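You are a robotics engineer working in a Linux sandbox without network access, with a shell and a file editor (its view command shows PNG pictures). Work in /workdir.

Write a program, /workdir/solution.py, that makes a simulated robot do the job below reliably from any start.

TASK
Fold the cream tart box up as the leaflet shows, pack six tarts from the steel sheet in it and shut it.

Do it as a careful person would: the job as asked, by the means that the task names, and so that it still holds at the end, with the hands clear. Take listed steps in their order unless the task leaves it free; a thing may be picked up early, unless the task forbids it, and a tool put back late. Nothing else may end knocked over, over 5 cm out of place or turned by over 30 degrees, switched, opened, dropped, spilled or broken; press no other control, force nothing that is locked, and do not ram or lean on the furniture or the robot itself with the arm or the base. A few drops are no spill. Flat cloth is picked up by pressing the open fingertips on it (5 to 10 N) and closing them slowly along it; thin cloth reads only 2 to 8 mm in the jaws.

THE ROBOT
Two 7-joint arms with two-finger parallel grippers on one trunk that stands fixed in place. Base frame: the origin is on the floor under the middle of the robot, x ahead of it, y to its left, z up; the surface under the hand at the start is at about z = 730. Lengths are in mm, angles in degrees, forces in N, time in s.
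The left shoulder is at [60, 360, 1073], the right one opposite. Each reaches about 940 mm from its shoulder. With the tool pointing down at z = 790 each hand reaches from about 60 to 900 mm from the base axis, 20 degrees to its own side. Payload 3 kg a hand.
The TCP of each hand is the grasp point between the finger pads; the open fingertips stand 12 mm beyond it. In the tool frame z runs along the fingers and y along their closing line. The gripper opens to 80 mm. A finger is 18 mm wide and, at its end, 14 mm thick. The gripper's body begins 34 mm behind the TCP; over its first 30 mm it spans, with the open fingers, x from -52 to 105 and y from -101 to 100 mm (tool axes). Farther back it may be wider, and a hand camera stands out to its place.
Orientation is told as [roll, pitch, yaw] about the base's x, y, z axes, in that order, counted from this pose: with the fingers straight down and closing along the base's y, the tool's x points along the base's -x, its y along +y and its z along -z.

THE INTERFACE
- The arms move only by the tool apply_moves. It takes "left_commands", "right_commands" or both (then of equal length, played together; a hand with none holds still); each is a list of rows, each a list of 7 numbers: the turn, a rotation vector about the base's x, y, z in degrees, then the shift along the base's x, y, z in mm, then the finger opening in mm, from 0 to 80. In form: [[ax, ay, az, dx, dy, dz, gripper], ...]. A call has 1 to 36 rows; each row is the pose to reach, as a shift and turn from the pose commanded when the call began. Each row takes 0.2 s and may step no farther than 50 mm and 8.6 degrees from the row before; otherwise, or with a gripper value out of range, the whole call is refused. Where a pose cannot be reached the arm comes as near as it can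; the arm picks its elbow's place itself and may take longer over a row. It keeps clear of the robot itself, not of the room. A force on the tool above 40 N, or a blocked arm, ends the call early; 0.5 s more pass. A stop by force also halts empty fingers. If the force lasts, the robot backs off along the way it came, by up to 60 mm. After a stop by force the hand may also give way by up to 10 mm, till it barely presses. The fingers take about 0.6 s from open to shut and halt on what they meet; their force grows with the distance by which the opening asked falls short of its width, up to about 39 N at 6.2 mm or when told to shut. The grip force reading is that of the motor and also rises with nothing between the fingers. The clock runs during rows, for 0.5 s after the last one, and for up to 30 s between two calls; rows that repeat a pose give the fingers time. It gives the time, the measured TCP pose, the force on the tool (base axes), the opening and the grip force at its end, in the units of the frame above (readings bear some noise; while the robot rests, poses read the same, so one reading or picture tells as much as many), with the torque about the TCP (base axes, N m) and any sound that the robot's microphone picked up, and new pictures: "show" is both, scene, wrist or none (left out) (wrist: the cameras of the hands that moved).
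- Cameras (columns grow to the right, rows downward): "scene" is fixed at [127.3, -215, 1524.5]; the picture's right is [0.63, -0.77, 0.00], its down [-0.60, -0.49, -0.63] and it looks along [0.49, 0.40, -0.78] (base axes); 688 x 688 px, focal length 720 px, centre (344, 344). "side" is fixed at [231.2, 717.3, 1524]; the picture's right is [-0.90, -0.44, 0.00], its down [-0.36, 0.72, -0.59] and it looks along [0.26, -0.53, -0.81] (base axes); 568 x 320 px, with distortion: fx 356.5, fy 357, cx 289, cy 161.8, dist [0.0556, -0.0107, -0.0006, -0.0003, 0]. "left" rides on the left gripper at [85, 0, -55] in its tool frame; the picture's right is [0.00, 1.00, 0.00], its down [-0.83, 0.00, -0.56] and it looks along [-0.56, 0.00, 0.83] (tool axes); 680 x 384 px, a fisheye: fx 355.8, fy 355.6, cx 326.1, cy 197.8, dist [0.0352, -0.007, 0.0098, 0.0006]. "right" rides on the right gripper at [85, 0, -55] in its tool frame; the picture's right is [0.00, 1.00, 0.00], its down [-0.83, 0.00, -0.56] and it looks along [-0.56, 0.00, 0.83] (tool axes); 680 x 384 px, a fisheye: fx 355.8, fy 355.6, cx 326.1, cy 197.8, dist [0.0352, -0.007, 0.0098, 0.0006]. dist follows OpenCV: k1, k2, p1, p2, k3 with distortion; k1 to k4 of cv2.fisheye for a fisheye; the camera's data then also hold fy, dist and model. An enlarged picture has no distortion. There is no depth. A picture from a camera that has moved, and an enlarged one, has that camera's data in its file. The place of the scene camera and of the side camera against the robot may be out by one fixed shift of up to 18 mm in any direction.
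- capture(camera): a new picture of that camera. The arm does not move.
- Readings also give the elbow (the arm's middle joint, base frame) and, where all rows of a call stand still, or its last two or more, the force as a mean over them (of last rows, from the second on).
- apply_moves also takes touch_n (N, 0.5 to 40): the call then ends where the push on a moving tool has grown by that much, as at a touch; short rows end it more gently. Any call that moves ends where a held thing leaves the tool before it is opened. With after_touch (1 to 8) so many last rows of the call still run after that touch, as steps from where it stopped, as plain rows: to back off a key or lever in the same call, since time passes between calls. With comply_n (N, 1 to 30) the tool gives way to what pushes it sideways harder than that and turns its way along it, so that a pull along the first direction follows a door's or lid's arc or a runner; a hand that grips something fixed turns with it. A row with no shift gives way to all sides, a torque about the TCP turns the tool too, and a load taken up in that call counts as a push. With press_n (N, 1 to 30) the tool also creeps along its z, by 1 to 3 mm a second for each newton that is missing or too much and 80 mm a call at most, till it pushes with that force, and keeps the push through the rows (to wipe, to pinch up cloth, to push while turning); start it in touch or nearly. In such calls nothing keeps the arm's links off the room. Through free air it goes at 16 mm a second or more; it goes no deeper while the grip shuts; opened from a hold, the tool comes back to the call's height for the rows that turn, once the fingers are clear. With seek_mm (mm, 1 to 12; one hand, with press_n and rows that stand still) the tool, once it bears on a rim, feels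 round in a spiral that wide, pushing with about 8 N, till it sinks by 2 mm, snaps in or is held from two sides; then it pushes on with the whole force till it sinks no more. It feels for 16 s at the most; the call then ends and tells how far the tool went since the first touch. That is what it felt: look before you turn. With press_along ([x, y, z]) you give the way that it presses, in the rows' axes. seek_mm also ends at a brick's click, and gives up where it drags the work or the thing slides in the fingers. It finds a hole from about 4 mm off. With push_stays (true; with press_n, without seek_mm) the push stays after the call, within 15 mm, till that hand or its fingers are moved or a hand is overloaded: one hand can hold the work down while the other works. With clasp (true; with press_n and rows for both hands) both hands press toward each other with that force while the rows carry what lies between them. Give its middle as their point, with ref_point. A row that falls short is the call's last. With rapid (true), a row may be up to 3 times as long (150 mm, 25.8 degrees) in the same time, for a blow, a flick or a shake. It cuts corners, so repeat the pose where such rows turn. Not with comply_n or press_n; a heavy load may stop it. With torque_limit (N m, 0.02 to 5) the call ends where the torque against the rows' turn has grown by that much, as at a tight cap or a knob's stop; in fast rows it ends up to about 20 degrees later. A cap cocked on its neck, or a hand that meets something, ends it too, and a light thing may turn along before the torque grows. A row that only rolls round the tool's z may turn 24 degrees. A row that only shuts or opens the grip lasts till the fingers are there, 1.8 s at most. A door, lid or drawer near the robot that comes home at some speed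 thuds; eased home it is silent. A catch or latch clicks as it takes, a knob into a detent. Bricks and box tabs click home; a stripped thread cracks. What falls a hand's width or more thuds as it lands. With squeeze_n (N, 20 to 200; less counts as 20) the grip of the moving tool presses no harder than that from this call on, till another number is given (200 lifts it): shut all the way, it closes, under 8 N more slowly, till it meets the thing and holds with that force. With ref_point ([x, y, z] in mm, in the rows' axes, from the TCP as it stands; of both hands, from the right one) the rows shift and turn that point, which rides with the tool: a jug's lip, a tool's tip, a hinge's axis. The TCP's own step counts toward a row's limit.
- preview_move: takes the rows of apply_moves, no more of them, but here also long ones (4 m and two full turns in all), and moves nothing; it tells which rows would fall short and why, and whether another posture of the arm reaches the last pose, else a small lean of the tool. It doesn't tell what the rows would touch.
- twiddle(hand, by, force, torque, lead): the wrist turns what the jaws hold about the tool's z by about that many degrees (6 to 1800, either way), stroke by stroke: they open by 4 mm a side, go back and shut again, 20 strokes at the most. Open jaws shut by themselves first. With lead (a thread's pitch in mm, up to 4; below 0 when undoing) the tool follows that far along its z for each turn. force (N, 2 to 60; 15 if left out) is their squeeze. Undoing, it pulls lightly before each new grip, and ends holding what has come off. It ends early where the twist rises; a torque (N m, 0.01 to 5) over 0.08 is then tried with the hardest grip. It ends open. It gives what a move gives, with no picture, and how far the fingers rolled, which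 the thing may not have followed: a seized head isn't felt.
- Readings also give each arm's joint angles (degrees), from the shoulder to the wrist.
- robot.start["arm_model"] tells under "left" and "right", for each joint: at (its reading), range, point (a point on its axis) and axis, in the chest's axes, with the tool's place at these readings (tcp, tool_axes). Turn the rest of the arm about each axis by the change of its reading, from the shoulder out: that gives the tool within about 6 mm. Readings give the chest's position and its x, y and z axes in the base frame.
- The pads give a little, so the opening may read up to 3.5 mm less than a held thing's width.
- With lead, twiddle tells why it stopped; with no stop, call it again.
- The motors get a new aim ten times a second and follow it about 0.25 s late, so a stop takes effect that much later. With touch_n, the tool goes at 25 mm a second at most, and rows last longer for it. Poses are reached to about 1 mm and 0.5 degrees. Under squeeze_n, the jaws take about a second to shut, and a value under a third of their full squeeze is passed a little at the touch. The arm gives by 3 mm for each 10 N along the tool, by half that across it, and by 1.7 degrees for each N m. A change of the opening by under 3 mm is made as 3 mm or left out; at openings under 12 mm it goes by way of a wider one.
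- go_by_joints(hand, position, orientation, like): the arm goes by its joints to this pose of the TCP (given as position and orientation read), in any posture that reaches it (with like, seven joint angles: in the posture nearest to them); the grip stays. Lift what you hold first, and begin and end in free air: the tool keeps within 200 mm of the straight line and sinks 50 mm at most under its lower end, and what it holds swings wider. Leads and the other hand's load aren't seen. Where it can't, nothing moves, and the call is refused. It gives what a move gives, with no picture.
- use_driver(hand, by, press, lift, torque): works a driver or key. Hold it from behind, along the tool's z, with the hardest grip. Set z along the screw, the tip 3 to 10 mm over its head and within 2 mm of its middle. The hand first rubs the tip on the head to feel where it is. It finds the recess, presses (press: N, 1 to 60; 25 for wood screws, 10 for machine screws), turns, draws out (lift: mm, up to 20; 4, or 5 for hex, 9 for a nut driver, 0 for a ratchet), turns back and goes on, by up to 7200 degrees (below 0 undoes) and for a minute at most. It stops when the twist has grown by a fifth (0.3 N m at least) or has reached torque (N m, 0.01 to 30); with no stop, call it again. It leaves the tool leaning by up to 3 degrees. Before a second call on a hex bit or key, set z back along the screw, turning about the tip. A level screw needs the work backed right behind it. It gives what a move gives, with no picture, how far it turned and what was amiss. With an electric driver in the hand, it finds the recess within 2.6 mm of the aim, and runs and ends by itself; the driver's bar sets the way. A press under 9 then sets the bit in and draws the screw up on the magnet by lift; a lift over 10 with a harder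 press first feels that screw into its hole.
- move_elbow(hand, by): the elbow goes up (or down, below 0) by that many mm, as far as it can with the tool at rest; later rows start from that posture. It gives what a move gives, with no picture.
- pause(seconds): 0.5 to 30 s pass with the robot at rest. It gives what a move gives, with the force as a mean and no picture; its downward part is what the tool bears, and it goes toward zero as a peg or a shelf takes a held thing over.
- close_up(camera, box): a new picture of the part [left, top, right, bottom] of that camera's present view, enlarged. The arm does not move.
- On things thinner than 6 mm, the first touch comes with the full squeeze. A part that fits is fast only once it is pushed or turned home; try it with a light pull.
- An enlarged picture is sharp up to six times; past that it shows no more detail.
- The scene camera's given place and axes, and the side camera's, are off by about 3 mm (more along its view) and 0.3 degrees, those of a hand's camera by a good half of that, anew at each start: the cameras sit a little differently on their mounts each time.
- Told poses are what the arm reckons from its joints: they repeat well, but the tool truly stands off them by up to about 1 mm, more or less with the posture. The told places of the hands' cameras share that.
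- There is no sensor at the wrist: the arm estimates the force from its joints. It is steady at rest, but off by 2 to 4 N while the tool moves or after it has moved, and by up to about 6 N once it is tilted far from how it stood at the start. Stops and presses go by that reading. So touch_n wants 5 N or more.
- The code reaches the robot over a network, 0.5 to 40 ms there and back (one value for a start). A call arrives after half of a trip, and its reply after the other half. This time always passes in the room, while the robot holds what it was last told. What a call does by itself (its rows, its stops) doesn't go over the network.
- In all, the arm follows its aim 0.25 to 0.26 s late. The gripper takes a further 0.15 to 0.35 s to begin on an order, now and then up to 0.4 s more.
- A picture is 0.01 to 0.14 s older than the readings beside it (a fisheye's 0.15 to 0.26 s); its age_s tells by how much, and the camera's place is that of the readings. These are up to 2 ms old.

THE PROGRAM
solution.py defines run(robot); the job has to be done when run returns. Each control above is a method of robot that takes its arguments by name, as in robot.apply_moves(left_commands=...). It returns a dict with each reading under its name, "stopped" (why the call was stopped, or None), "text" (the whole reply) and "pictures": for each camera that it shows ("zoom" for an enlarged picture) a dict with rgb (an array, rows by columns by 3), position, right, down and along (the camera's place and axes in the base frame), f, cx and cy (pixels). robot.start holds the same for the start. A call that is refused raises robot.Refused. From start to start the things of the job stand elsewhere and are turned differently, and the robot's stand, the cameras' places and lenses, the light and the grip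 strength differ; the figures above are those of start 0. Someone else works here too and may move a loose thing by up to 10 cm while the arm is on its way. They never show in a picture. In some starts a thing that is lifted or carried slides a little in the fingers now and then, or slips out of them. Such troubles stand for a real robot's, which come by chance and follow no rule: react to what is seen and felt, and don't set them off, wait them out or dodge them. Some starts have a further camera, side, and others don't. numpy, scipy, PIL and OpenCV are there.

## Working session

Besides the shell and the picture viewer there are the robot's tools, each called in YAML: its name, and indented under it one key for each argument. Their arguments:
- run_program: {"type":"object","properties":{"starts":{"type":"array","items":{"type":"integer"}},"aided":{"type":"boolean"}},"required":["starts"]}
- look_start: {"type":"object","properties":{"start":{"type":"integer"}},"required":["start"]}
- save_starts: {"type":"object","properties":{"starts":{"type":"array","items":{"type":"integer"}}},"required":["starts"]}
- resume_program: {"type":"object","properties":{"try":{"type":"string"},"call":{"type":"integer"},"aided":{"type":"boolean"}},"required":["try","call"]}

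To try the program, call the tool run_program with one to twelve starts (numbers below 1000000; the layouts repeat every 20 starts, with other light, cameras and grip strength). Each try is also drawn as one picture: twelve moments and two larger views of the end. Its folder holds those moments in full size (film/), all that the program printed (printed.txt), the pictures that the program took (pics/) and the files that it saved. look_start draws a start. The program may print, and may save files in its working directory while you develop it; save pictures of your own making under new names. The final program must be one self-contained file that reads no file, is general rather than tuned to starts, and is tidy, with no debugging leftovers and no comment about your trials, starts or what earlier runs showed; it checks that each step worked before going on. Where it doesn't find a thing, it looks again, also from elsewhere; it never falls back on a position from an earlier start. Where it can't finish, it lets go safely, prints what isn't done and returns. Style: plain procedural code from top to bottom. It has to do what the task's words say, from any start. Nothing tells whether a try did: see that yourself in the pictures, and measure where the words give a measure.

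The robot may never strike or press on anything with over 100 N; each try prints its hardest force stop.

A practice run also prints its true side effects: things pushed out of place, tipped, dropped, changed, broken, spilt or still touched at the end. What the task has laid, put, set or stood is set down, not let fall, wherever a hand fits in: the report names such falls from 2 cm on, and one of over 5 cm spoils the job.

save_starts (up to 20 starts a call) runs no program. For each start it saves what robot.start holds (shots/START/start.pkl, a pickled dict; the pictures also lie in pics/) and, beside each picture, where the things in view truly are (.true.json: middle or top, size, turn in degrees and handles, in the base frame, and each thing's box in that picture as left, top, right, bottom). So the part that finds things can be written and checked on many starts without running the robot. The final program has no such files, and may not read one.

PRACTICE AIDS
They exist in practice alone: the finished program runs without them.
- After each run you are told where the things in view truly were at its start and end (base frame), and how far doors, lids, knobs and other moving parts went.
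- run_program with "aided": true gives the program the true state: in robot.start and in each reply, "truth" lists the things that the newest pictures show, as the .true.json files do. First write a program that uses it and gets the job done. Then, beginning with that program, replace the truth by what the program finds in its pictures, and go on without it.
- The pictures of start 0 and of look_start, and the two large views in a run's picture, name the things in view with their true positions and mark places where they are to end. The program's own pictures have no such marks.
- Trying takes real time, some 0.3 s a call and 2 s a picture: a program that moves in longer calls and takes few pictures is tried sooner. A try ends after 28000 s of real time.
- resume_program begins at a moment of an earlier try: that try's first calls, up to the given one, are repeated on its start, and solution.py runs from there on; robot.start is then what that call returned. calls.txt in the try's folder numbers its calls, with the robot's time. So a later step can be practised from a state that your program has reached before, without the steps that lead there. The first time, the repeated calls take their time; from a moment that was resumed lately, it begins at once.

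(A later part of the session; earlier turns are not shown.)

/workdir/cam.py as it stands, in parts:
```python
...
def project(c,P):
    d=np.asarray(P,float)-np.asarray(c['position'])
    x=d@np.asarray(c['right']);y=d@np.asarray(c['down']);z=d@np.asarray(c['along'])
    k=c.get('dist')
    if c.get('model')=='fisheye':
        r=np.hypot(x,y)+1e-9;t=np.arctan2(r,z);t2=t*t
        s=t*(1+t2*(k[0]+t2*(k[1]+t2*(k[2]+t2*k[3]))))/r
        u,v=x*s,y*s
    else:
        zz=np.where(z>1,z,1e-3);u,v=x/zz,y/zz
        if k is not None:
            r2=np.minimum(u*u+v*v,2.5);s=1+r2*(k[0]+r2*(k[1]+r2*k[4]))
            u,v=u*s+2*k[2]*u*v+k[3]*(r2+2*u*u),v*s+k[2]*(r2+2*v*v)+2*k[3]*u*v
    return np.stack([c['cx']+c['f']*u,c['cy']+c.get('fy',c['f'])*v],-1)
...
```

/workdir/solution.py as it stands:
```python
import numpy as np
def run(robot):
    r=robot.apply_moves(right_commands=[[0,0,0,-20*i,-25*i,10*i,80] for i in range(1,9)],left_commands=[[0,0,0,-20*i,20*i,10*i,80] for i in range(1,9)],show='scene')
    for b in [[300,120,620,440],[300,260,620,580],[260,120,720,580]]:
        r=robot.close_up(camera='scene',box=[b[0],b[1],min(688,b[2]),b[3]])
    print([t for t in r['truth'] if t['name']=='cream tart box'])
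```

View /workdir/pics/blank.png

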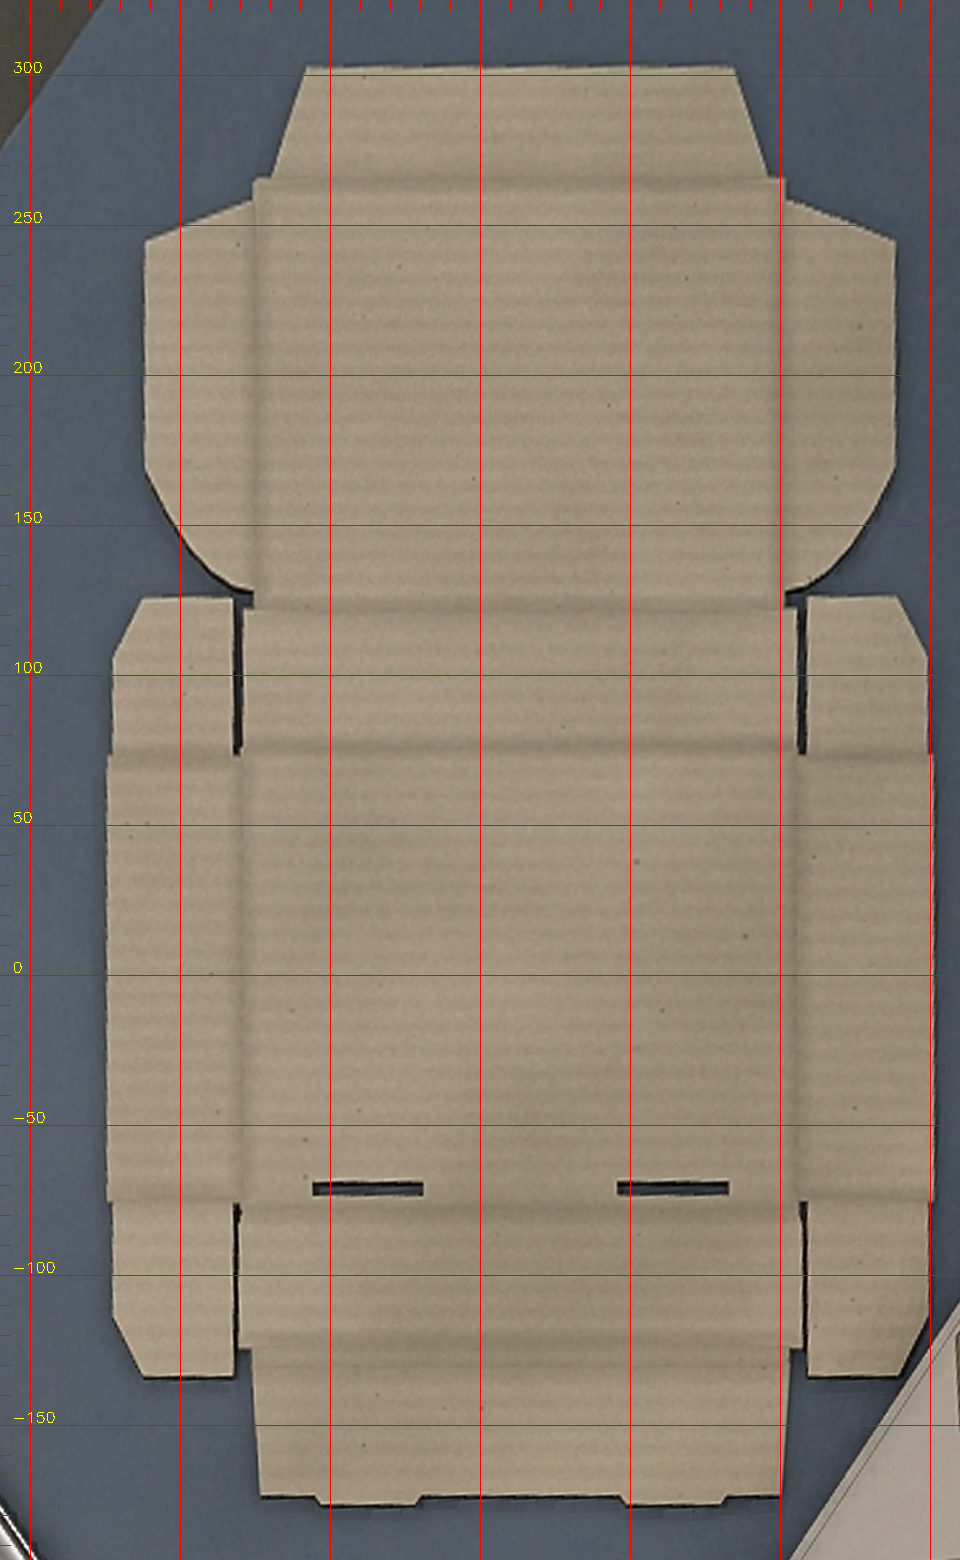

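```bash
cd /workdir; cat > lib0.py <<'EOF'
import numpy as np
import cv2
from scipy.spatial.transform import Rotation as Rot
np.set_printoptions(precision=1, suppress=True, linewidth=200)
R0 = np.diag([-1.0, 1.0, -1.0])
S = {}
def rot(axis, deg):
    a = np.asarray(axis, float)
    return Rot.from_rotvec(a / np.linalg.norm(a) * np.radians(deg)).as_matrix()
def unit(v):
    v = np.asarray(v, float); return v / np.linalg.norm(v)
def measured(h):
    r = S['r']
    return np.array(r[h + '_position'], float), Rot.from_euler('xyz', r[h + '_orientation'], degrees=True).as_matrix() @ R0
def force(h): return np.array(S['r'][h + '_contact_force'], float)
def init(robot):
    S['robot'] = robot; S['r'] = robot.start; S['cmd'] = {}; S['T'] = {}; S['n'] = 0
    for h in ('left', 'right'):
        S['cmd'][h] = measured(h) + (min(80.0, robot.start[h + '_finger_gap']),)
    note(robot.start)
def note(r):
    for t in r.get('truth') or []:
        S['T'][t['name'].replace('cream tart box ', '')] = t
def dense(a, ways, mm, deg):
    out = []
    for b in ways:
        rv = Rot.from_matrix(b[1] @ a[1].T).as_rotvec()
        n = max(1, int(np.ceil(max(np.linalg.norm(b[0] - a[0]) / mm, np.degrees(np.linalg.norm(rv)) / deg) - 1e-6)))
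        for i in range(1, n + 1):
            out.append((a[0] + (b[0] - a[0]) * i / n, Rot.from_rotvec(rv * i / n).as_matrix() @ a[1], a[2] + (b[2] - a[2]) * i / n))
        a = b
    return out
def move(left=None, right=None, mm=40, deg=8, **kw):
    P = {h: dense(S['cmd'][h], w, mm, deg) for h, w in (('left', left), ('right', right)) if w}
    n = max(len(v) for v in P.values())
    for h in P: P[h] += [P[h][-1]] * (n - len(P[h]))
    for i in range(0, n, 36):
        args = {}
        for h in P:
            p0, r0, _ = S['cmd'][h]
            args[h + '_commands'] = [[float(x) for x in np.r_[np.degrees(Rot.from_matrix(R @ r0.T).as_rotvec()), p - p0, np.clip(g, 0, 80)]] for p, R, g in P[h][i:i + 36]]
        r = S['r'] = S['robot'].apply_moves(**args, **kw); S['n'] += 1
        note(r)
        for h in P:
            S['cmd'][h] = P[h][i:i + 36][-1]
            m = measured(h)
            if r['stopped'] or 'press_n' in kw or np.linalg.norm(m[0] - S['cmd'][h][0]) > 12:
                if not kw: print('RESYNC', h, m[0] - S['cmd'][h][0], r['stopped'], r['text'][-400:])
                S['cmd'][h] = m + (S['cmd'][h][2],)
        if r['stopped']:
            return r
    return r
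def project(c, P):
    d = np.asarray(P, float) - np.asarray(c['position'])
    x = d @ np.asarray(c['right']); y = d @ np.asarray(c['down']); z = d @ np.asarray(c['along'])
    k = c.get('dist')
    if c.get('model') == 'fisheye':
        r = np.hypot(x, y) + 1e-9; t = np.arctan2(r, z); t2 = t * t
        s = t * (1 + t2 * (k[0] + t2 * (k[1] + t2 * (k[2] + t2 * k[3])))) / r
        u, v = x * s, y * s
    else:
        u, v = x / z, y / z
    return np.stack([c['cx'] + c['f'] * u, c['cy'] + c.get('fy', c['f']) * v], -1)
def zoom(P, size=300, cam='scene'):
    c = S['robot'].start['pictures'][cam] if cam in S['robot'].start['pictures'] else None
    if c is None:
        c = S.setdefault('cam' + cam, None) or S['robot'].capture(camera=cam)['pictures'][cam]; S['cam' + cam] = c
    uv = project(c, P); h = size / 2 * c['f'] / np.linalg.norm(np.asarray(P) - c['position'])
    H, W = c['rgb'].shape[:2]
    u = np.clip(uv[0], h, W - h); v = np.clip(uv[1], h, H - h)
    r = S['robot'].close_up(camera=cam, box=[int(max(0, u - h)), int(max(0, v - h)), int(min(W, u + h)), int(min(H, v + h))]); S['n'] += 1
    note(r)
    return r
def angles(r):
    o = []
    for t in r.get('truth') or []:
        if 'now' in t: o.append('%s=%d' % (t['name'].replace('cream tart box ', '').replace('left ', 'L').replace('right ', 'R'), t['now']))
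        elif t['name'] == 'cream tart box': o.append('box=%s y%d t%d' % ([int(x) for x in t['centre']], t['yaw'], t['tilt']))
    return ' '.join(o)
def tool(z, cam):
    z = unit(z); x = np.asarray(cam, float); x = unit(x - z * (x @ z))
    return np.stack([x, np.cross(z, x), z], 1)
EOF
cat > mk.sh <<'EOF'
#!/bin/bash
cat "$@" > solution.py; python3 -m py_compile solution.py
EOF
chmod +x mk.sh
cat > e1.py <<'EOF'
def run(robot):
    init(robot)
    c=robot.start['pictures']['scene']
    P=np.array([560,-60,1020.])
    v=unit(P-c['position'])
    z=unit(np.array([0,0,-1.])-v*(-v[2]))
    print(v,z)
    move(left=[(np.array([350,450,1100.]),R0,80)])
    for name,R,g in [('yz',tool(z,v),80),('yz',tool(z,v),0),('xz',tool(z,np.cross(z,v)),0)]:
        r=move(right=[(P,R,g)]*3)
        print(name,measured('right')[0]-P, r['right_joint angles'], r['right_finger_gap'])
        p,Rm=measured('right')
        zoom(p-Rm[:,2]*15,130); zoom(p-Rm[:,2]*90,330)
        print('POSE',S['n'],p.tolist(),Rm.tolist())
EOF
./mk.sh lib0.py e1.py
```

```text
(no output)
```

run_program:
  starts: [14]

```text
start 14: the program ran to its end; ended at 10 s after 10 calls; force stops 0; side effects: none; picture: runs/005_start14/film.png
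truly, at the start (base frame, mm): cream tart box middle [545.0, 260.0, 731.0], turned -30.0 degrees; tart middle [717.0, -31.0, 744.0], turned 174.0 degrees; cream tart box inside top [546.0, 262.0, 733.0], turned -30.0 degrees; tart middle [646.0, -11.0, 744.0], turned 124.0 degrees; tart middle [626.0, -83.0, 744.0], turned 149.0 degrees; tart middle [696.0, -103.0, 744.0], turned -161.0 degrees; tart middle [576.0, 9.0, 744.0], turned 74.0 degrees; tart middle [556.0, -63.0, 744.0], turned 99.0 degrees; basket middle [605.0, -325.0, 748.0], turned -90.0 degrees; cream tart box right side middle [644.0, 204.0, 731.0], turned to 0.0 degrees (shut 90.0, open 0.0); cream tart box back wall middle [595.0, 346.0, 731.0], turned to -0.0 degrees (shut 90.0, open 0.0); steel sheet middle [636.0, -47.0, 734.0], turned -106.0 degrees; cream tart box front wall middle [496.0, 174.0, 731.0], turned to -0.0 degrees (shut 90.0, open 0.0); cream tart box right back ear middle [693.0, 289.0, 731.0], turned to 0.0 degrees (shut 90.0, open 0.0); cream tart box wall top middle [483.0, 152.0, 731.0], turned to -0.0 degrees (shut 90.0, open 0.0); cream tart box right front ear middle [593.0, 115.0, 731.0], turned to -0.0 degrees (shut 90.0, open 0.0)
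truly, at the end (base frame, mm): cream tart box middle [545.0, 260.0, 731.0], turned -30.0 degrees; tart middle [717.0, -31.0, 744.0], turned 174.0 degrees; cream tart box inside top [546.0, 262.0, 733.0], turned -30.0 degrees; tart middle [646.0, -11.0, 744.0], turned 124.0 degrees; tart middle [626.0, -83.0, 744.0], turned 149.0 degrees; tart middle [696.0, -103.0, 744.0], turned -161.0 degrees; tart middle [576.0, 9.0, 744.0], turned 74.0 degrees; tart middle [556.0, -63.0, 744.0], turned 99.0 degrees; steel sheet middle [636.0, -47.0, 734.0], turned -106.0 degrees; cream tart box right front ear middle [593.0, 115.0, 731.0], turned to -0.0 degrees (shut 90.0, open 0.0); cream tart box inner wall middle [470.0, 130.0, 731.0], turned to 0.0 degrees (shut 90.0, open 0.0); cream tart box wall top middle [483.0, 152.0, 731.0], turned to -0.0 degrees (shut 90.0, open 0.0); cream tart box front wall middle [496.0, 174.0, 731.0], turned to -0.0 degrees (shut 90.0, open 0.0); basket middle [605.0, -325.0, 748.0], turned -90.0 degrees; cream tart box left back ear middle [495.0, 403.0, 731.0], turned to 0.0 degrees (shut 90.0, open 0.0); cream tart box right side middle [644.0, 204.0, 731.0], turned to 0.0 degrees (shut 90.0, open 0.0)
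truly, parts that move: cream tart box right side turns from 90 (shut) to 0 (open) degrees: 0 at the start, 0 to 0 on the way, 0 at the end; cream tart box back wall turns from 90 (shut) to 0 (open) degrees: -0 at the start, -0 to -0 on the way, -0 at the end; cream tart box front wall turns from 90 (shut) to 0 (open) degrees: -0 at the start, -0 to -0 on the way, -0 at the end; cream tart box right back ear turns from 90 (shut) to 0 (open) degrees: 0 at the start, 0 to 0 on the way, 0 at the end; cream tart box wall top turns from 90 (shut) to 0 (open) degrees: -0 at the start, -0 to -0 on the way, -0 at the end; cream tart box right front ear turns from 90 (shut) to 0 (open) degrees: -0 at the start, -0 to -0 on the way, -0 at the end; cream tart box left back ear turns from 90 (shut) to 0 (open) degrees: 0 at the start, 0 to 0 on the way, 0 at the end; cream tart box left side turns from 90 (shut) to 0 (open) degrees: 0 at the start, 0 to 0 on the way, 0 at the end
[-0.6  0.7 -0.5] [ 0.3 -0.4 -0.9]
yz [0.3 0.1 0.1] [24.3, 9.8, 15.1, 116.3, -39.1, 60.2, 110.5] 80.1
POSE 4 [560.3, -59.9, 1020.1] [[-0.5578640373826746, 0.7615383075367368, 0.32991987201316675], [0.6554880264703233, 0.6481199010631309, -0.3876545382166422], [-0.5090414157503713, 2.7755575615628914e-17, -0.8607420270039435]]
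yz [ 0.3 -0.2  0.1] [24.2, 9.7, 15.1, 116.3, -39.1, 60.1, 110.5] 0.0
POSE 7 [560.3, -60.2, 1020.1] [[-0.5578640373826746, 0.7615383075367368, 0.32991987201316675], [0.6554880264703233, 0.6481199010631309, -0.3876545382166422], [-0.5090414157503713, 2.7755575615628914e-17, -0.8607420270039435]]
xz [ 0.4 -1.3  0.3] [107.7, 98.9, -106.3, 113.4, 71.1, 86.0, 118.7] 0.0
POSE 10 [560.4, -61.3, 1020.3] [[0.6019723730937091, 0.7254823179720777, 0.3336235428470072], [0.7902016916386019, -0.4810811057347556, -0.3796607120002232], [-0.11493715049286655, 0.49217514770139037, -0.8628748897851266]]
```

```bash
cd /workdir; python3 -c "
from PIL import Image
W=Image.new('RGB',(3*600,1200))
for j,n in enumerate([3,6,9,4,7,10]):
    W.paste(Image.open('runs/005_start14/pics/%03d_zoom.png'%n).resize((600,600)),((j%3)*600,(j//3)*600))
W.save('pics/a.png')" || ls runs/005_start14/pics
```

```text
000_left.json
000_left.png
000_right.json
000_right.png
000_scene.json
000_scene.png
000_side.json
000_side.png
003_zoom.json
003_zoom.png
004_zoom.json
004_zoom.png
007_zoom.json
007_zoom.png
008_zoom.json
008_zoom.png
010_zoom.json
010_zoom.png
011_zoom.json
011_zoom.pngTraceback (most recent call last):
  File "<string>", line 5, in <module>
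    W.paste(Image.open('runs/005_start14/pics/%03d_zoom.png'%n).resize((600,600)),((j%3)*600,(j//3)*600))
            ~~~~~~~~~~^^^^^^^^^^^^^^^^^^^^^^^^^^^^^^^^^^^^^^^^^
    fp = builtins.open(filename, "rb")
FileNotFoundError: [Errno 2] No such file or directory: 'runs/005_start14/pics/006_zoom.png'
```

```bash
cd /workdir; cat runs/005_start14/calls.txt; python3 -c "
from PIL import Image
W=Image.new('RGB',(3*600,1200))
for j,n in enumerate([3,7,10,4,8,11]):
    W.paste(Image.open('runs/005_start14/pics/%03d_zoom.png'%n).resize((600,600)),((j%3)*600,(j//3)*600))
W.save('pics/a.png')"
```

```text
1 2.2 s apply_moves
2 4.7 s apply_moves
3 4.7 s close_up
4 4.8 s close_up
5 6.7 s apply_moves
6 6.7 s close_up
7 6.8 s close_up
8 10.0 s apply_moves
9 10.0 s close_up
10 10.1 s close_up
```

View /workdir/pics/a.png

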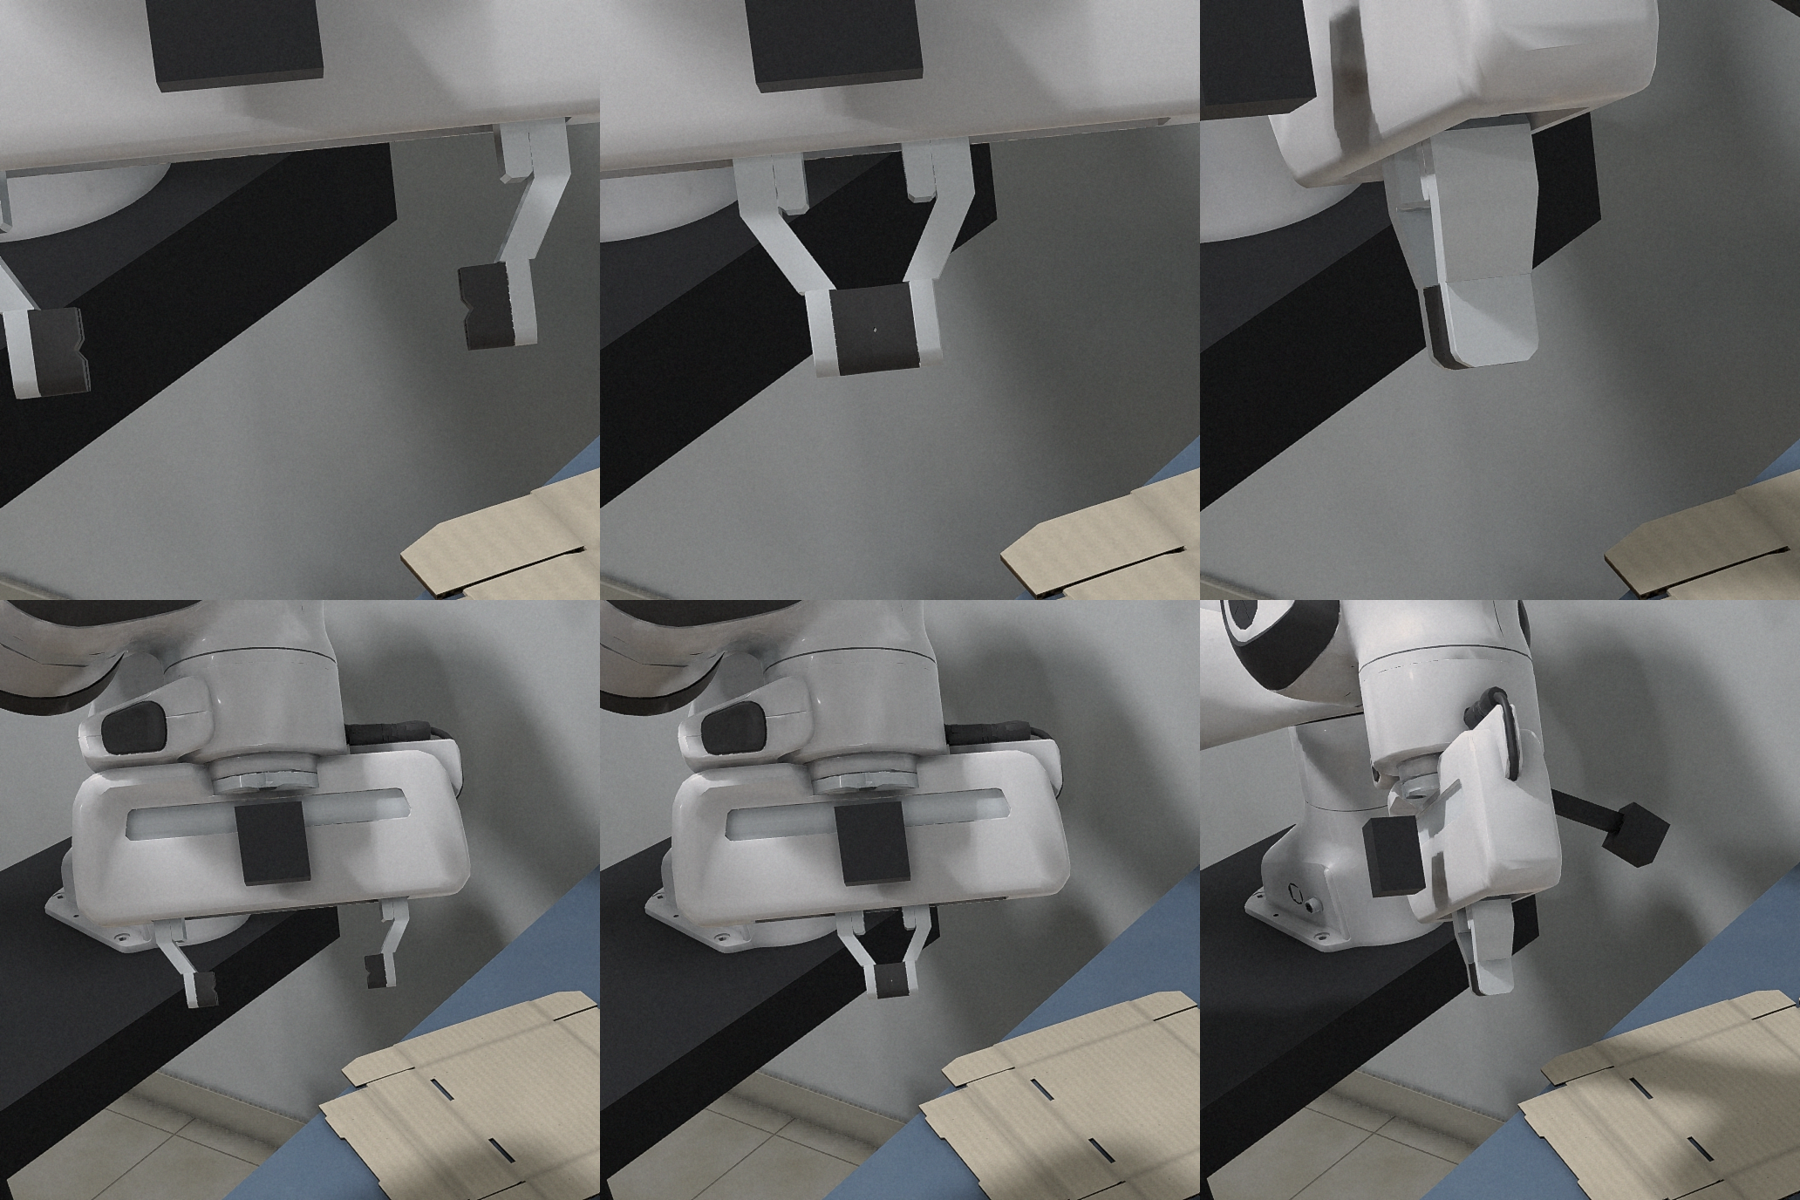

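```bash
cd /workdir; cat >> lib0.py <<'EOF'
def frame():
    t = S['T']['cream tart box']
    return np.array([t['centre'][0], t['centre'][1], 730.0]), rot([0, 0, 1], t['yaw'])
def B(p, F=None):
    o, R = F or S['F']
    return o + R @ np.asarray(p, float)
def BR(R, F=None):
    return (F or S['F'])[1] @ R
def local(p, F=None):
    o, R = F or S['F']
    return R.T @ (np.asarray(p, float) - o)
def at(p, R, g, pt=(0, 0, 12)):
    Rw = BR(R)
    return (B(p) - Rw @ np.asarray(pt, float), Rw, g)
def tip(h):
    p, R = measured(h)
    return local(p + R[:, 2] * 12)
def rep(tag, h, z=None, size=300):
    s = '%s [%d] tip %s F %s gap %.1f/%.1f %s' % (tag, S['n'], tip(h), S['F'][1].T @ force(h), S['r'][h + '_finger_gap'], S['r'][h + '_finger_force'], S['r']['stopped'] or '')
    if z is not None:
        s += ' | ' + angles(zoom(B(z), size))
    print(s)
def shifted(h, d, g=None):
    p, R, g0 = S['cmd'][h]
    return (p + np.asarray(d, float), R, g0 if g is None else g)
def lean(cam, deg):
    c = unit(cam)
    return tool(-c * np.sin(np.radians(deg)) - np.array([0, 0, 1.]) * np.cos(np.radians(deg)), c)
EOF
cat > e2.py <<'EOF'
def run(robot):
    init(robot); S['F']=frame()
    RL=lean([0,1,0],25); RR=lean([0,-1,0],15)
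    move(left=[at([30,60,150],RL,0)],right=[at([-100,-200,200],RR,0)])
    move(left=[at([30,60,15],RL,0)],right=[at([-158,-30,40],RR,0)])
    rep('L','left'); rep('R','right')
    move(left=[at([30,60,-5],RL,0)],touch_n=6,mm=2)
    rep('Ltouch','left'); print(S['r']['text'][-300:])
    move(left=[shifted('left',[0,0,-2])])
    rep('Lpress','left')
    move(right=[at([-158,-30,10],RR,0)])
    move(right=[at([-158,-30,-5],RR,0)],touch_n=5,mm=2)
    rep('Rtouch','right')
    z0=tip('right')[2]
    move(right=[at([-158,-30,z0+1],RR,0)])
    rep('Rup','right',[-100,0,0])
    for x in (-153,-151,-150,-149,-148):
        move(right=[at([x,-30,z0+1],RR,0)],mm=1)
        rep('x%d'%x,'right'); rep('   ','left')
    r=42.5
    for th in (5,10,20,30,45):
        t=np.radians(th)
        move(right=[at([-91.5-14-r*np.cos(t),-30,z0+1+r*np.sin(t)],RR,0)],mm=2)
        rep('th%d'%th,'right',[-100,0,0])
    move(right=[shifted('right',S['F'][1]@[-40,0,0])],mm=5)
    rep('free','right',[-100,0,0])
EOF
./mk.sh lib0.py e2.py
```

```text
(no output)
```

run_program:
  starts: [8]
  aided: true

```text
start 8: the program ran to its end; ended at 24 s after 25 calls; force stops 0; side effects: tart box is still touched; picture: runs/006_start8/film.png
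truly, at the start (base frame, mm): cream tart box middle [452.0, 268.0, 731.0], turned 6.0 degrees; tart middle [439.0, -108.0, 744.0], turned 159.0 degrees; cream tart box inside top [452.0, 270.0, 733.0], turned 6.0 degrees; tart middle [374.0, -27.0, 744.0], turned 84.0 degrees; tart middle [447.0, -34.0, 744.0], turned 134.0 degrees; tart middle [367.0, -101.0, 744.0], turned 109.0 degrees; tart middle [512.0, -115.0, 744.0], turned -151.0 degrees; tart middle [520.0, -42.0, 744.0], turned -176.0 degrees; steel sheet middle [443.0, -71.0, 734.0], turned -96.0 degrees; cream tart box back wall middle [441.0, 367.0, 731.0], turned to -0.0 degrees (shut 90.0, open 0.0); cream tart box right side middle [565.0, 281.0, 731.0], turned to 0.0 degrees (shut 90.0, open 0.0); cream tart box right back ear middle [554.0, 379.0, 731.0], turned to 0.0 degrees (shut 90.0, open 0.0); basket middle [505.0, -325.0, 748.0], turned -90.0 degrees; cream tart box front wall middle [463.0, 170.0, 731.0], turned to -0.0 degrees (shut 90.0, open 0.0); cream tart box lid middle [431.0, 460.0, 731.0], turned to 0.0 degrees (shut 90.0, open 0.0); cream tart box left side middle [338.0, 256.0, 731.0], turned to 0.0 degrees (shut 90.0, open 0.0)
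truly, at the end (base frame, mm): cream tart box middle [454.0, 269.0, 731.0], turned 7.0 degrees; tart middle [439.0, -108.0, 744.0], turned 159.0 degrees; cream tart box inside top [454.0, 270.0, 733.0], turned 7.0 degrees; tart middle [374.0, -27.0, 744.0], turned 84.0 degrees; tart middle [447.0, -34.0, 744.0], turned 134.0 degrees; tart middle [367.0, -101.0, 744.0], turned 109.0 degrees; tart middle [512.0, -115.0, 744.0], turned -151.0 degrees; tart middle [520.0, -42.0, 744.0], turned -176.0 degrees; cream tart box back wall middle [443.0, 367.0, 731.0], turned to 0.0 degrees (shut 90.0, open 0.0); cream tart box left side middle [341.0, 256.0, 731.0], turned to 0.0 degrees (shut 90.0, open 0.0); cream tart box right back ear middle [556.0, 380.0, 732.0], turned to 0.0 degrees (shut 90.0, open 0.0); cream tart box left front ear middle [352.0, 155.0, 732.0], turned to 0.0 degrees (shut 90.0, open 0.0); cream tart box right side middle [567.0, 282.0, 732.0], turned to 0.0 degrees (shut 90.0, open 0.0); cream tart box lid middle [432.0, 461.0, 731.0], turned to -0.0 degrees (shut 90.0, open 0.0); cream tart box left back ear middle [329.0, 354.0, 732.0], turned to 0.0 degrees (shut 90.0, open 0.0); cream tart box right lid wing middle [535.0, 476.0, 731.0], turned to 0.0 degrees (shut 90.0, open 0.0)
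truly, parts that move: cream tart box back wall turns from 90 (shut) to 0 (open) degrees: -0 at the start, -0 to -0 on the way, 0 at the end; cream tart box right side turns from 90 (shut) to 0 (open) degrees: 0 at the start, 0 to 0 on the way, 0 at the end; cream tart box right back ear turns from 90 (shut) to 0 (open) degrees: 0 at the start, 0 to 0 on the way, 0 at the end; cream tart box front wall turns from 90 (shut) to 0 (open) degrees: -0 at the start, -0 to -0 on the way, -0 at the end; cream tart box lid turns from 90 (shut) to 0 (open) degrees: 0 at the start, 0 to 0 on the way, -0 at the end; cream tart box left side turns from 90 (shut) to 0 (open) degrees: 0 at the start, 0 to 0 on the way, 0 at the end; cream tart box left back ear turns from 90 (shut) to 0 (open) degrees: 0 at the start, 0 to 0 on the way, 0 at the end; cream tart box right lid wing turns from 90 (shut) to 0 (open) degrees: 0 at the start, 0 to 0 on the way, 0 at the end
, -270.0]
chest position: [0.1, -0.1, 1072.9]
chest axes: [[1.0, 0.0, 0.0], [0.0, 1.0, 0.0], [0.0, 0.0, 1.0]]
stopped in row 6 (left hand): the force on the tool changed by as much as was asked; the commanded pose now lies on the row's line, as far along as the tool got
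Lpress [4] tip [30.1 60.   6.3] F [-0.6 -1.9  8.4] gap 0.0/21.3 
Rtouch [6] tip [-159.1  -30.6    2.7] F [-1.  -4.   0.2] gap 0.0/20.6 stopped in row 7 (right hand): the force on the tool changed by as much as was asked; the commanded pose now lies on the row's line, as far along as the tool got
Rup [7] tip [-157.5  -29.7    3.6] F [-1.1 -4.2 -0.6] gap 0.0/20.8  | box=[453, 268, 731] y6 t0 back wall=0 Lside=0 Lfront ear=0 Rback ear=0 Rside=0 lid=0 Lback ear=0 Rlid wing=0
x-153 [9] tip [-152.4  -29.4    3.7] F [-0.4 -4.5  0.2] gap 0.0/20.0 
    [9] tip [30.1 60.   6.4] F [ 1.1 -1.3  2.1] gap 0.0/20.7 
x-151 [10] tip [-150.9  -29.4    3.8] F [-0.5 -3.8 -0.2] gap 0.0/20.7 
    [10] tip [30.1 60.   6.4] F [ 1.1 -1.8  2.3] gap 0.0/20.8 
x-150 [11] tip [-149.6  -29.7    3.7] F [-0.3 -4.1 -1.4] gap 0.0/20.9 
    [11] tip [30.1 60.   6.4] F [ 0.7 -1.2  2.3] gap 0.0/21.0 
x-149 [12] tip [-148.7  -29.5    3.6] F [-0.7 -3.9 -1.1] gap 0.0/20.3 
    [12] tip [30.1 60.   6.4] F [ 1.  -1.4  2.4] gap 0.0/21.3 
x-148 [13] tip [-147.3  -30.     3.6] F [-0.7 -2.9 -0.6] gap 0.0/21.2 
    [13] tip [30.2 60.   6.4] F [ 0.9 -1.2  2.7] gap 0.0/20.7 
th5 [14] tip [-147.2  -30.     7.2] F [ 0.1 -3.9 -0.7] gap 0.0/20.4  | box=[454, 269, 731] y7 t0 back wall=0 Lside=0 Lfront ear=0 Rback ear=0 Rside=0 lid=0 Lback ear=0 Rlid wing=0
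th10 [16] tip [-147.2  -29.7   11. ] F [ 0.  -3.6 -0.8] gap 0.0/21.2  | box=[454, 269, 731] y7 t0 back wall=0 Lside=0 Lfront ear=0 Rback ear=0 Rside=0 lid=0 Lback ear=0 Rlid wing=0
th20 [18] tip [-144.7  -29.2   18. ] F [ 0.4 -3.3  0.5] gap 0.0/20.5  | box=[454, 269, 731] y7 t0 back wall=0 Lside=0 Lfront ear=0 Rback ear=0 Rside=0 lid=0 Lback ear=0 Rlid wing=0
th30 [20] tip [-141.7  -29.3   25.2] F [-1.1 -3.6  0.6] gap 0.0/21.1  | box=[454, 269, 731] y7 t0 back wall=0 Lside=0 Lfront ear=0 Rback ear=0 Rside=0 lid=0 Lback ear=0 Rlid wing=0
th45 [22] tip [-135.2  -29.2   33.4] F [-1.  -3.5  0.3] gap 0.0/20.5  | box=[454, 269, 731] y7 t0 back wall=0 Lside=0 Lfront ear=0 Rback ear=0 Rside=0 lid=0 Lback ear=0 Rlid wing=0
free [24] tip [-174.7  -29.5   34. ] F [ 0.4 -4.9 -1.1] gap 0.0/20.7  | box=[454, 269, 731] y7 t0 back wall=0 Lside=0 Rback ear=0 Lfront ear=0 Rside=0 lid=0 Lback ear=0 Rlid wing=0
```

```bash
cd /workdir; cat > e3.py <<'EOF'
def run(robot):
    init(robot); S['F']=frame()
    move(right=[at([-100,-200,200],lean([0,-1,0],0),0)])
    for name,R,xy,z0 in [('vert table',lean([0,1,0],0),[0,350],0),('vert card',lean([0,1,0],0),[0,60],3),('25 card',lean([0,1,0],25),[0,60],6.8),('45 card',lean([0,1,0],45),[0,60],9.4)]:
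        move(left=[at(xy+[40],R,0)])
        move(left=[at(xy+[z0+3],R,0)],mm=10)
        o=[]
        for d in (2,1,0,-1,-2,-3,-4,-5,-6):
            move(left=[at(xy+[z0+d],R,0)]*2)
            o.append('%.1f:%.1f/%.1f'%(z0+d,tip('left')[2],force('left')[2]))
        print(name,' '.join(o))
        move(left=[at(xy+[40],R,0)],mm=10)
EOF
./mk.sh lib0.py e3.py
```

```text
(no output)
```

run_program:
  starts: [8]
  aided: true

```text
start 8: the program ran to its end; ended at 55 s after 49 calls; force stops 0; side effects: none; picture: runs/007_start8/film.png
truly, at the start (base frame, mm): cream tart box middle [452.0, 268.0, 731.0], turned 6.0 degrees; tart middle [439.0, -108.0, 744.0], turned 159.0 degrees; cream tart box inside top [452.0, 270.0, 733.0], turned 6.0 degrees; tart middle [374.0, -27.0, 744.0], turned 84.0 degrees; tart middle [447.0, -34.0, 744.0], turned 134.0 degrees; tart middle [367.0, -101.0, 744.0], turned 109.0 degrees; tart middle [512.0, -115.0, 744.0], turned -151.0 degrees; tart middle [520.0, -42.0, 744.0], turned -176.0 degrees; steel sheet middle [443.0, -71.0, 734.0], turned -96.0 degrees; cream tart box back wall middle [441.0, 367.0, 731.0], turned to -0.0 degrees (shut 90.0, open 0.0); cream tart box right side middle [565.0, 281.0, 731.0], turned to 0.0 degrees (shut 90.0, open 0.0); cream tart box right back ear middle [554.0, 379.0, 731.0], turned to 0.0 degrees (shut 90.0, open 0.0); basket middle [505.0, -325.0, 748.0], turned -90.0 degrees; cream tart box front wall middle [463.0, 170.0, 731.0], turned to -0.0 degrees (shut 90.0, open 0.0); cream tart box lid middle [431.0, 460.0, 731.0], turned to 0.0 degrees (shut 90.0, open 0.0); cream tart box left side middle [338.0, 256.0, 731.0], turned to 0.0 degrees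 (shut 90.0, open 0.0)
truly, at the end (base frame, mm): cream tart box middle [452.0, 269.0, 732.0], turned 6.0 degrees; tart middle [439.0, -108.0, 744.0], turned 159.0 degrees; cream tart box inside top [452.0, 270.0, 733.0], turned 6.0 degrees; tart middle [374.0, -27.0, 744.0], turned 84.0 degrees; tart middle [447.0, -34.0, 744.0], turned 134.0 degrees; tart middle [367.0, -101.0, 744.0], turned 109.0 degrees; tart middle [512.0, -115.0, 744.0], turned -151.0 degrees; tart middle [520.0, -42.0, 744.0], turned -176.0 degrees; cream tart box back wall middle [441.0, 367.0, 732.0], turned to -0.1 degrees (shut 90.0, open 0.0); cream tart box right back ear middle [554.0, 379.0, 732.0], turned to 0.1 degrees (shut 90.0, open 0.0); cream tart box left back ear middle [328.0, 354.0, 732.0], turned to 0.1 degrees (shut 90.0, open 0.0); cream tart box lid middle [431.0, 461.0, 731.0], turned to 0.0 degrees (shut 90.0, open 0.0); cream tart box right side middle [566.0, 281.0, 732.0], turned to 0.1 degrees (shut 90.0, open 0.0); cream tart box left side middle [339.0, 256.0, 732.0], turned to 0.1 degrees (shut 90.0, open 0.0); cream tart box right lid wing middle [534.0, 475.0, 732.0], turned to 0.1 degrees (shut 90.0, open 0.0); cream tart box left lid wing middle [327.0, 452.0, 732.0], turned to 0.2 degrees (shut 90.0, open 0.0)
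truly, parts that move: cream tart box back wall turns from 90 (shut) to 0 (open) degrees: -0 at the start, -0.1 to 0.1 on the way, -0.1 at the end; cream tart box right side turns from 90 (shut) to 0 (open) degrees: 0 at the start, 0 to 0.1 on the way, 0.1 at the end; cream tart box right back ear turns from 90 (shut) to 0 (open) degrees: 0 at the start, 0 to 0.1 on the way, 0.1 at the end; cream tart box front wall turns from 90 (shut) to 0 (open) degrees: -0 at the start, -0 to -0 on the way, 0 at the end; cream tart box lid turns from 90 (shut) to 0 (open) degrees: 0 at the start, 0 to 0.1 on the way, 0 at the end; cream tart box left side turns from 90 (shut) to 0 (open) degrees: 0 at the start, 0 to 0.1 on the way, 0.1 at the end; cream tart box left front ear turns from 90 (shut) to 0 (open) degrees: -0 at the start, -0 to -0 on the way, -0 at the end; cream tart box inner wall turns from 90 (shut) to 0 (open) degrees: 0 at the start, 0 to 0 on the way, 0 at the end
vert table 2.0:1.9/0.1 1.0:0.9/1.9 0.0:-0.1/0.0 -1.0:-0.2/2.2 -2.0:-0.2/5.2 -3.0:-0.2/8.0 -4.0:-0.2/10.6 -5.0:-0.2/13.2 -6.0:-0.2/15.8
vert card 5.0:4.9/2.6 4.0:3.8/1.2 3.0:2.7/1.5 2.0:2.6/4.3 1.0:2.6/7.4 0.0:2.6/10.3 -1.0:2.5/12.8 -2.0:2.5/15.9 -3.0:2.5/18.6
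25 card 8.8:8.3/-0.2 7.8:7.4/0.5 6.8:6.7/0.8 5.8:6.6/3.3 4.8:6.5/6.3 3.8:6.4/9.5 2.8:6.4/12.7 1.8:6.3/16.0 0.8:6.3/19.4
45 card 11.4:17.0/24.9 10.4:16.0/27.6 9.4:15.6/27.6 8.4:15.3/28.1 7.4:14.6/31.3 6.4:14.2/31.9 5.4:13.3/34.6 4.4:12.9/34.4 3.4:12.8/35.4
```

```bash
cd /workdir; cat > e2.py <<'EOF'
def run(robot):
    init(robot); S['F']=frame()
    RL=lean([0,1,0],15); RR=lean([0,-1,0],0)
    move(left=[at([30,70,150],RL,0)],right=[at([-100,-200,200],RR,0)])
    move(left=[at([30,70,15],RL,0)],right=[at([-158,-50,40],RR,0)])
    move(left=[at([30,70,5.1-5],RL,0)],right=[at([-158,-50,0.6],RR,0)],mm=5)
    rep('L','left'); rep('R','right')
    for x in (-151,-149,-148):
        move(right=[at([x,-50,0.6],RR,0)],mm=1)
        rep('x%d'%x,'right'); rep('   ','left')
    r=42.5
    def arc(th):
        t=np.radians(th)
        return at([-91.5-14-r*np.cos(t),-50,0.6+r*np.sin(t)],RR,0)
    for th in (5,10,20,30,45):
        move(right=[arc(th)],mm=2)
        rep('th%d'%th,'right',[-100,0,0])
    move(right=[shifted('right',S['F'][1]@[-40,0,0])],mm=5)
    rep('free','right',[-100,0,0])
EOF
./mk.sh lib0.py e2.py
```

```text
(no output)
```

run_program:
  starts: [8]
  aided: true

```text
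start 8: the program ran to its end; ended at 19 s after 18 calls; force stops 0; side effects: tart box is still touched; tart box back is still touched; picture: runs/008_start8/film.png
truly, at the start (base frame, mm): cream tart box middle [452.0, 268.0, 731.0], turned 6.0 degrees; tart middle [439.0, -108.0, 744.0], turned 159.0 degrees; cream tart box inside top [452.0, 270.0, 733.0], turned 6.0 degrees; tart middle [374.0, -27.0, 744.0], turned 84.0 degrees; tart middle [447.0, -34.0, 744.0], turned 134.0 degrees; tart middle [367.0, -101.0, 744.0], turned 109.0 degrees; tart middle [512.0, -115.0, 744.0], turned -151.0 degrees; tart middle [520.0, -42.0, 744.0], turned -176.0 degrees; steel sheet middle [443.0, -71.0, 734.0], turned -96.0 degrees; cream tart box back wall middle [441.0, 367.0, 731.0], turned to -0.0 degrees (shut 90.0, open 0.0); cream tart box right side middle [565.0, 281.0, 731.0], turned to 0.0 degrees (shut 90.0, open 0.0); cream tart box right back ear middle [554.0, 379.0, 731.0], turned to 0.0 degrees (shut 90.0, open 0.0); basket middle [505.0, -325.0, 748.0], turned -90.0 degrees; cream tart box front wall middle [463.0, 170.0, 731.0], turned to -0.0 degrees (shut 90.0, open 0.0); cream tart box lid middle [431.0, 460.0, 731.0], turned to 0.0 degrees (shut 90.0, open 0.0); cream tart box left side middle [338.0, 256.0, 731.0], turned to 0.0 degrees (shut 90.0, open 0.0)
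truly, at the end (base frame, mm): cream tart box middle [458.0, 268.0, 732.0], turned 8.0 degrees; tart middle [439.0, -108.0, 744.0], turned 159.0 degrees; cream tart box inside top [458.0, 270.0, 733.0], turned 8.0 degrees; tart middle [374.0, -27.0, 744.0], turned 84.0 degrees; tart middle [447.0, -34.0, 744.0], turned 134.0 degrees; tart middle [367.0, -101.0, 744.0], turned 109.0 degrees; tart middle [512.0, -115.0, 744.0], turned -151.0 degrees; tart middle [520.0, -42.0, 744.0], turned -176.0 degrees; cream tart box back wall middle [443.0, 366.0, 731.0], turned to 0.4 degrees (shut 90.0, open 0.0); cream tart box right back ear middle [556.0, 383.0, 732.0], turned to 0.4 degrees (shut 90.0, open 0.0); cream tart box left side middle [345.0, 251.0, 732.0], turned to -0.0 degrees (shut 90.0, open 0.0); cream tart box left front ear middle [360.0, 151.0, 733.0], turned to -0.2 degrees (shut 90.0, open 0.0); cream tart box right side middle [571.0, 285.0, 732.0], turned to 0.1 degrees (shut 90.0, open 0.0); cream tart box lid middle [429.0, 459.0, 732.0], turned to 0.0 degrees (shut 90.0, open 0.0); cream tart box right lid wing middle [532.0, 477.0, 732.0], turned to 0.0 degrees (shut 90.0, open 0.0); cream tart box left back ear middle [331.0, 349.0, 732.0], turned to 0.4 degrees (shut 90.0, open 0.0)
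truly, parts that move: cream tart box back wall turns from 90 (shut) to 0 (open) degrees: -0 at the start, -0 to 9 on the way, 0.4 at the end; cream tart box right side turns from 90 (shut) to 0 (open) degrees: 0 at the start, 0 to 0.1 on the way, 0.1 at the end; cream tart box right back ear turns from 90 (shut) to 0 (open) degrees: 0 at the start, 0 to 8.4 on the way, 0.4 at the end; cream tart box front wall turns from 90 (shut) to 0 (open) degrees: -0 at the start, -0 to -0 on the way, -0 at the end; cream tart box lid turns from 90 (shut) to 0 (open) degrees: 0 at the start, 0 to 0 on the way, 0 at the end; cream tart box left side turns from 90 (shut) to 0 (open) degrees: 0 at the start, 0 to 10.5 on the way, -0 at the end; cream tart box right lid wing turns from 90 (shut) to 0 (open) degrees: 0 at the start, 0 to 0 on the way, 0 at the end; cream tart box left back ear turns from 90 (shut) to 0 (open) degrees: 0 at the start, 0 to 7.7 on the way, 0.4 at the end
L [3] tip [29.6 69.8  4.6] F [-2.7 -0.2 15.2] gap 0.0/20.9 
R [3] tip [-158.2  -49.7    1. ] F [-1.5 -3.1  0.6] gap 0.0/20.3 
x-151 [4] tip [-151.4  -50.     0.9] F [-2.6 -1.7  0.1] gap 0.0/20.6 
    [4] tip [29.6 69.8  4.6] F [-2.5  0.1 15.2] gap 0.0/20.6 
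x-149 [5] tip [-149.2  -50.     1.4] F [-2.7 -2.6  0. ] gap 0.0/20.5 
    [5] tip [29.7 69.8  4.6] F [-2.6 -0.2 15. ] gap 0.0/20.2 
x-148 [6] tip [-148.9  -50.     1.3] F [-4.7 -2.5  1.7] gap 0.0/19.9 
    [6] tip [29.7 69.8  4.6] F [-2.3 -0.3 14.8] gap 0.0/20.8 
th5 [7] tip [-148.6  -50.5    4.5] F [-4.  -3.6 -0.4] gap 0.0/19.9  | box=[452, 268, 733] y6 t1 back wall=1 Lside=1 Lfront ear=0 Rback ear=1 Rside=0 lid=0 Rlid wing=0 Lback ear=0
th10 [9] tip [-148.7  -50.5    7.4] F [-4.3 -4.3 -0.9] gap 0.0/20.5  | box=[453, 268, 734] y7 t2 back wall=2 Lside=2 Lfront ear=0 Rback ear=2 Rside=0 lid=0 Rlid wing=0 Lback ear=2
th20 [11] tip [-147.3  -50.7   14.2] F [-5.3 -4.2 -1.1] gap 0.0/19.9  | box=[453, 268, 737] y7 t5 back wall=4 Lside=4 Lfront ear=0 Rback ear=4 Rside=0 lid=0 Rlid wing=0 Lback ear=3
th30 [13] tip [-145.1  -51.    20.9] F [-8.2 -6.  -1.5] gap 0.0/20.3  | box=[455, 269, 741] y7 t7 back wall=6 Lside=6 Lfront ear=0 Rback ear=6 Rside=0 lid=0 Rlid wing=0 Lback ear=6
th45 [15] tip [-139.5  -52.3   29. ] F [-10.6  -8.3  -1.5] gap 0.0/20.4  | box=[458, 269, 743] y8 t9 back wall=9 Lside=10 Lfront ear=0 Rback ear=8 Rside=0 lid=0 Rlid wing=0 Lback ear=7
free [17] tip [-176.2  -50.3   30.7] F [ 0.  -2.6  1.6] gap 0.0/20.3  | box=[458, 268, 732] y8 t0 back wall=0 Rback ear=0 Lside=0 Lfront ear=0 Rside=0 lid=0 Rlid wing=0 Lback ear=0
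```

```bash
cd /workdir; cat > e2.py <<'EOF'
def run(robot):
    init(robot); S['F']=frame()
    RL=lean([-1,0,0],0); RR=lean([0,-1,0],0)
    move(left=[at([-158,0,200],RL,0)],right=[at([60,-200,200],RR,0)])
    RR=lean([1,0,0],15)
    move(right=[at([50,0,60],RR,0)])
    move(right=[at([50,0,15],RR,0)],left=[at([-153,0,30],RL,0)])
    move(right=[at([50,0,5.1-5],RR,0)],left=[at([-153,0,0.6],RL,0)],mm=5)
    rep('L','left'); rep('R','right')
    def arc(th,r):
        t=np.radians(th)
        return at([-91.5-9-r*np.cos(t)-1.5*np.sin(t),0,1.5-0.9*np.cos(t)+r*np.sin(t)],RL,0)
    move(left=[arc(0,43)],mm=1)
    rep('push','left')
    move(left=[arc(t,43) for t in range(3,31,3)],mm=3)
    rep('th30','left',[-100,0,0],200)
    move(left=[arc(t,43) for t in range(33,46,3)],mm=3)
    rep('th45','left',[-100,0,0],200)
    move(left=[arc(45,36)],mm=3)
    for th in (60,90,105,120,135,150):
        move(left=[arc(t,35) for t in range(45,th+1,5)]+[arc(th,35)]*2,mm=10)
        rep('th%d'%th,'left',[-100,0,0],200)
        move(left=[arc(t,35) for t in range(th,14,-10)],mm=10)
        rep('  free','left',[-100,0,0],200)
    S['r']=robot.pause(seconds=30)
    rep('  30s','left',[-100,0,0],200)
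EOF
./mk.sh lib0.py e2.py
```

```text
(no output)
```

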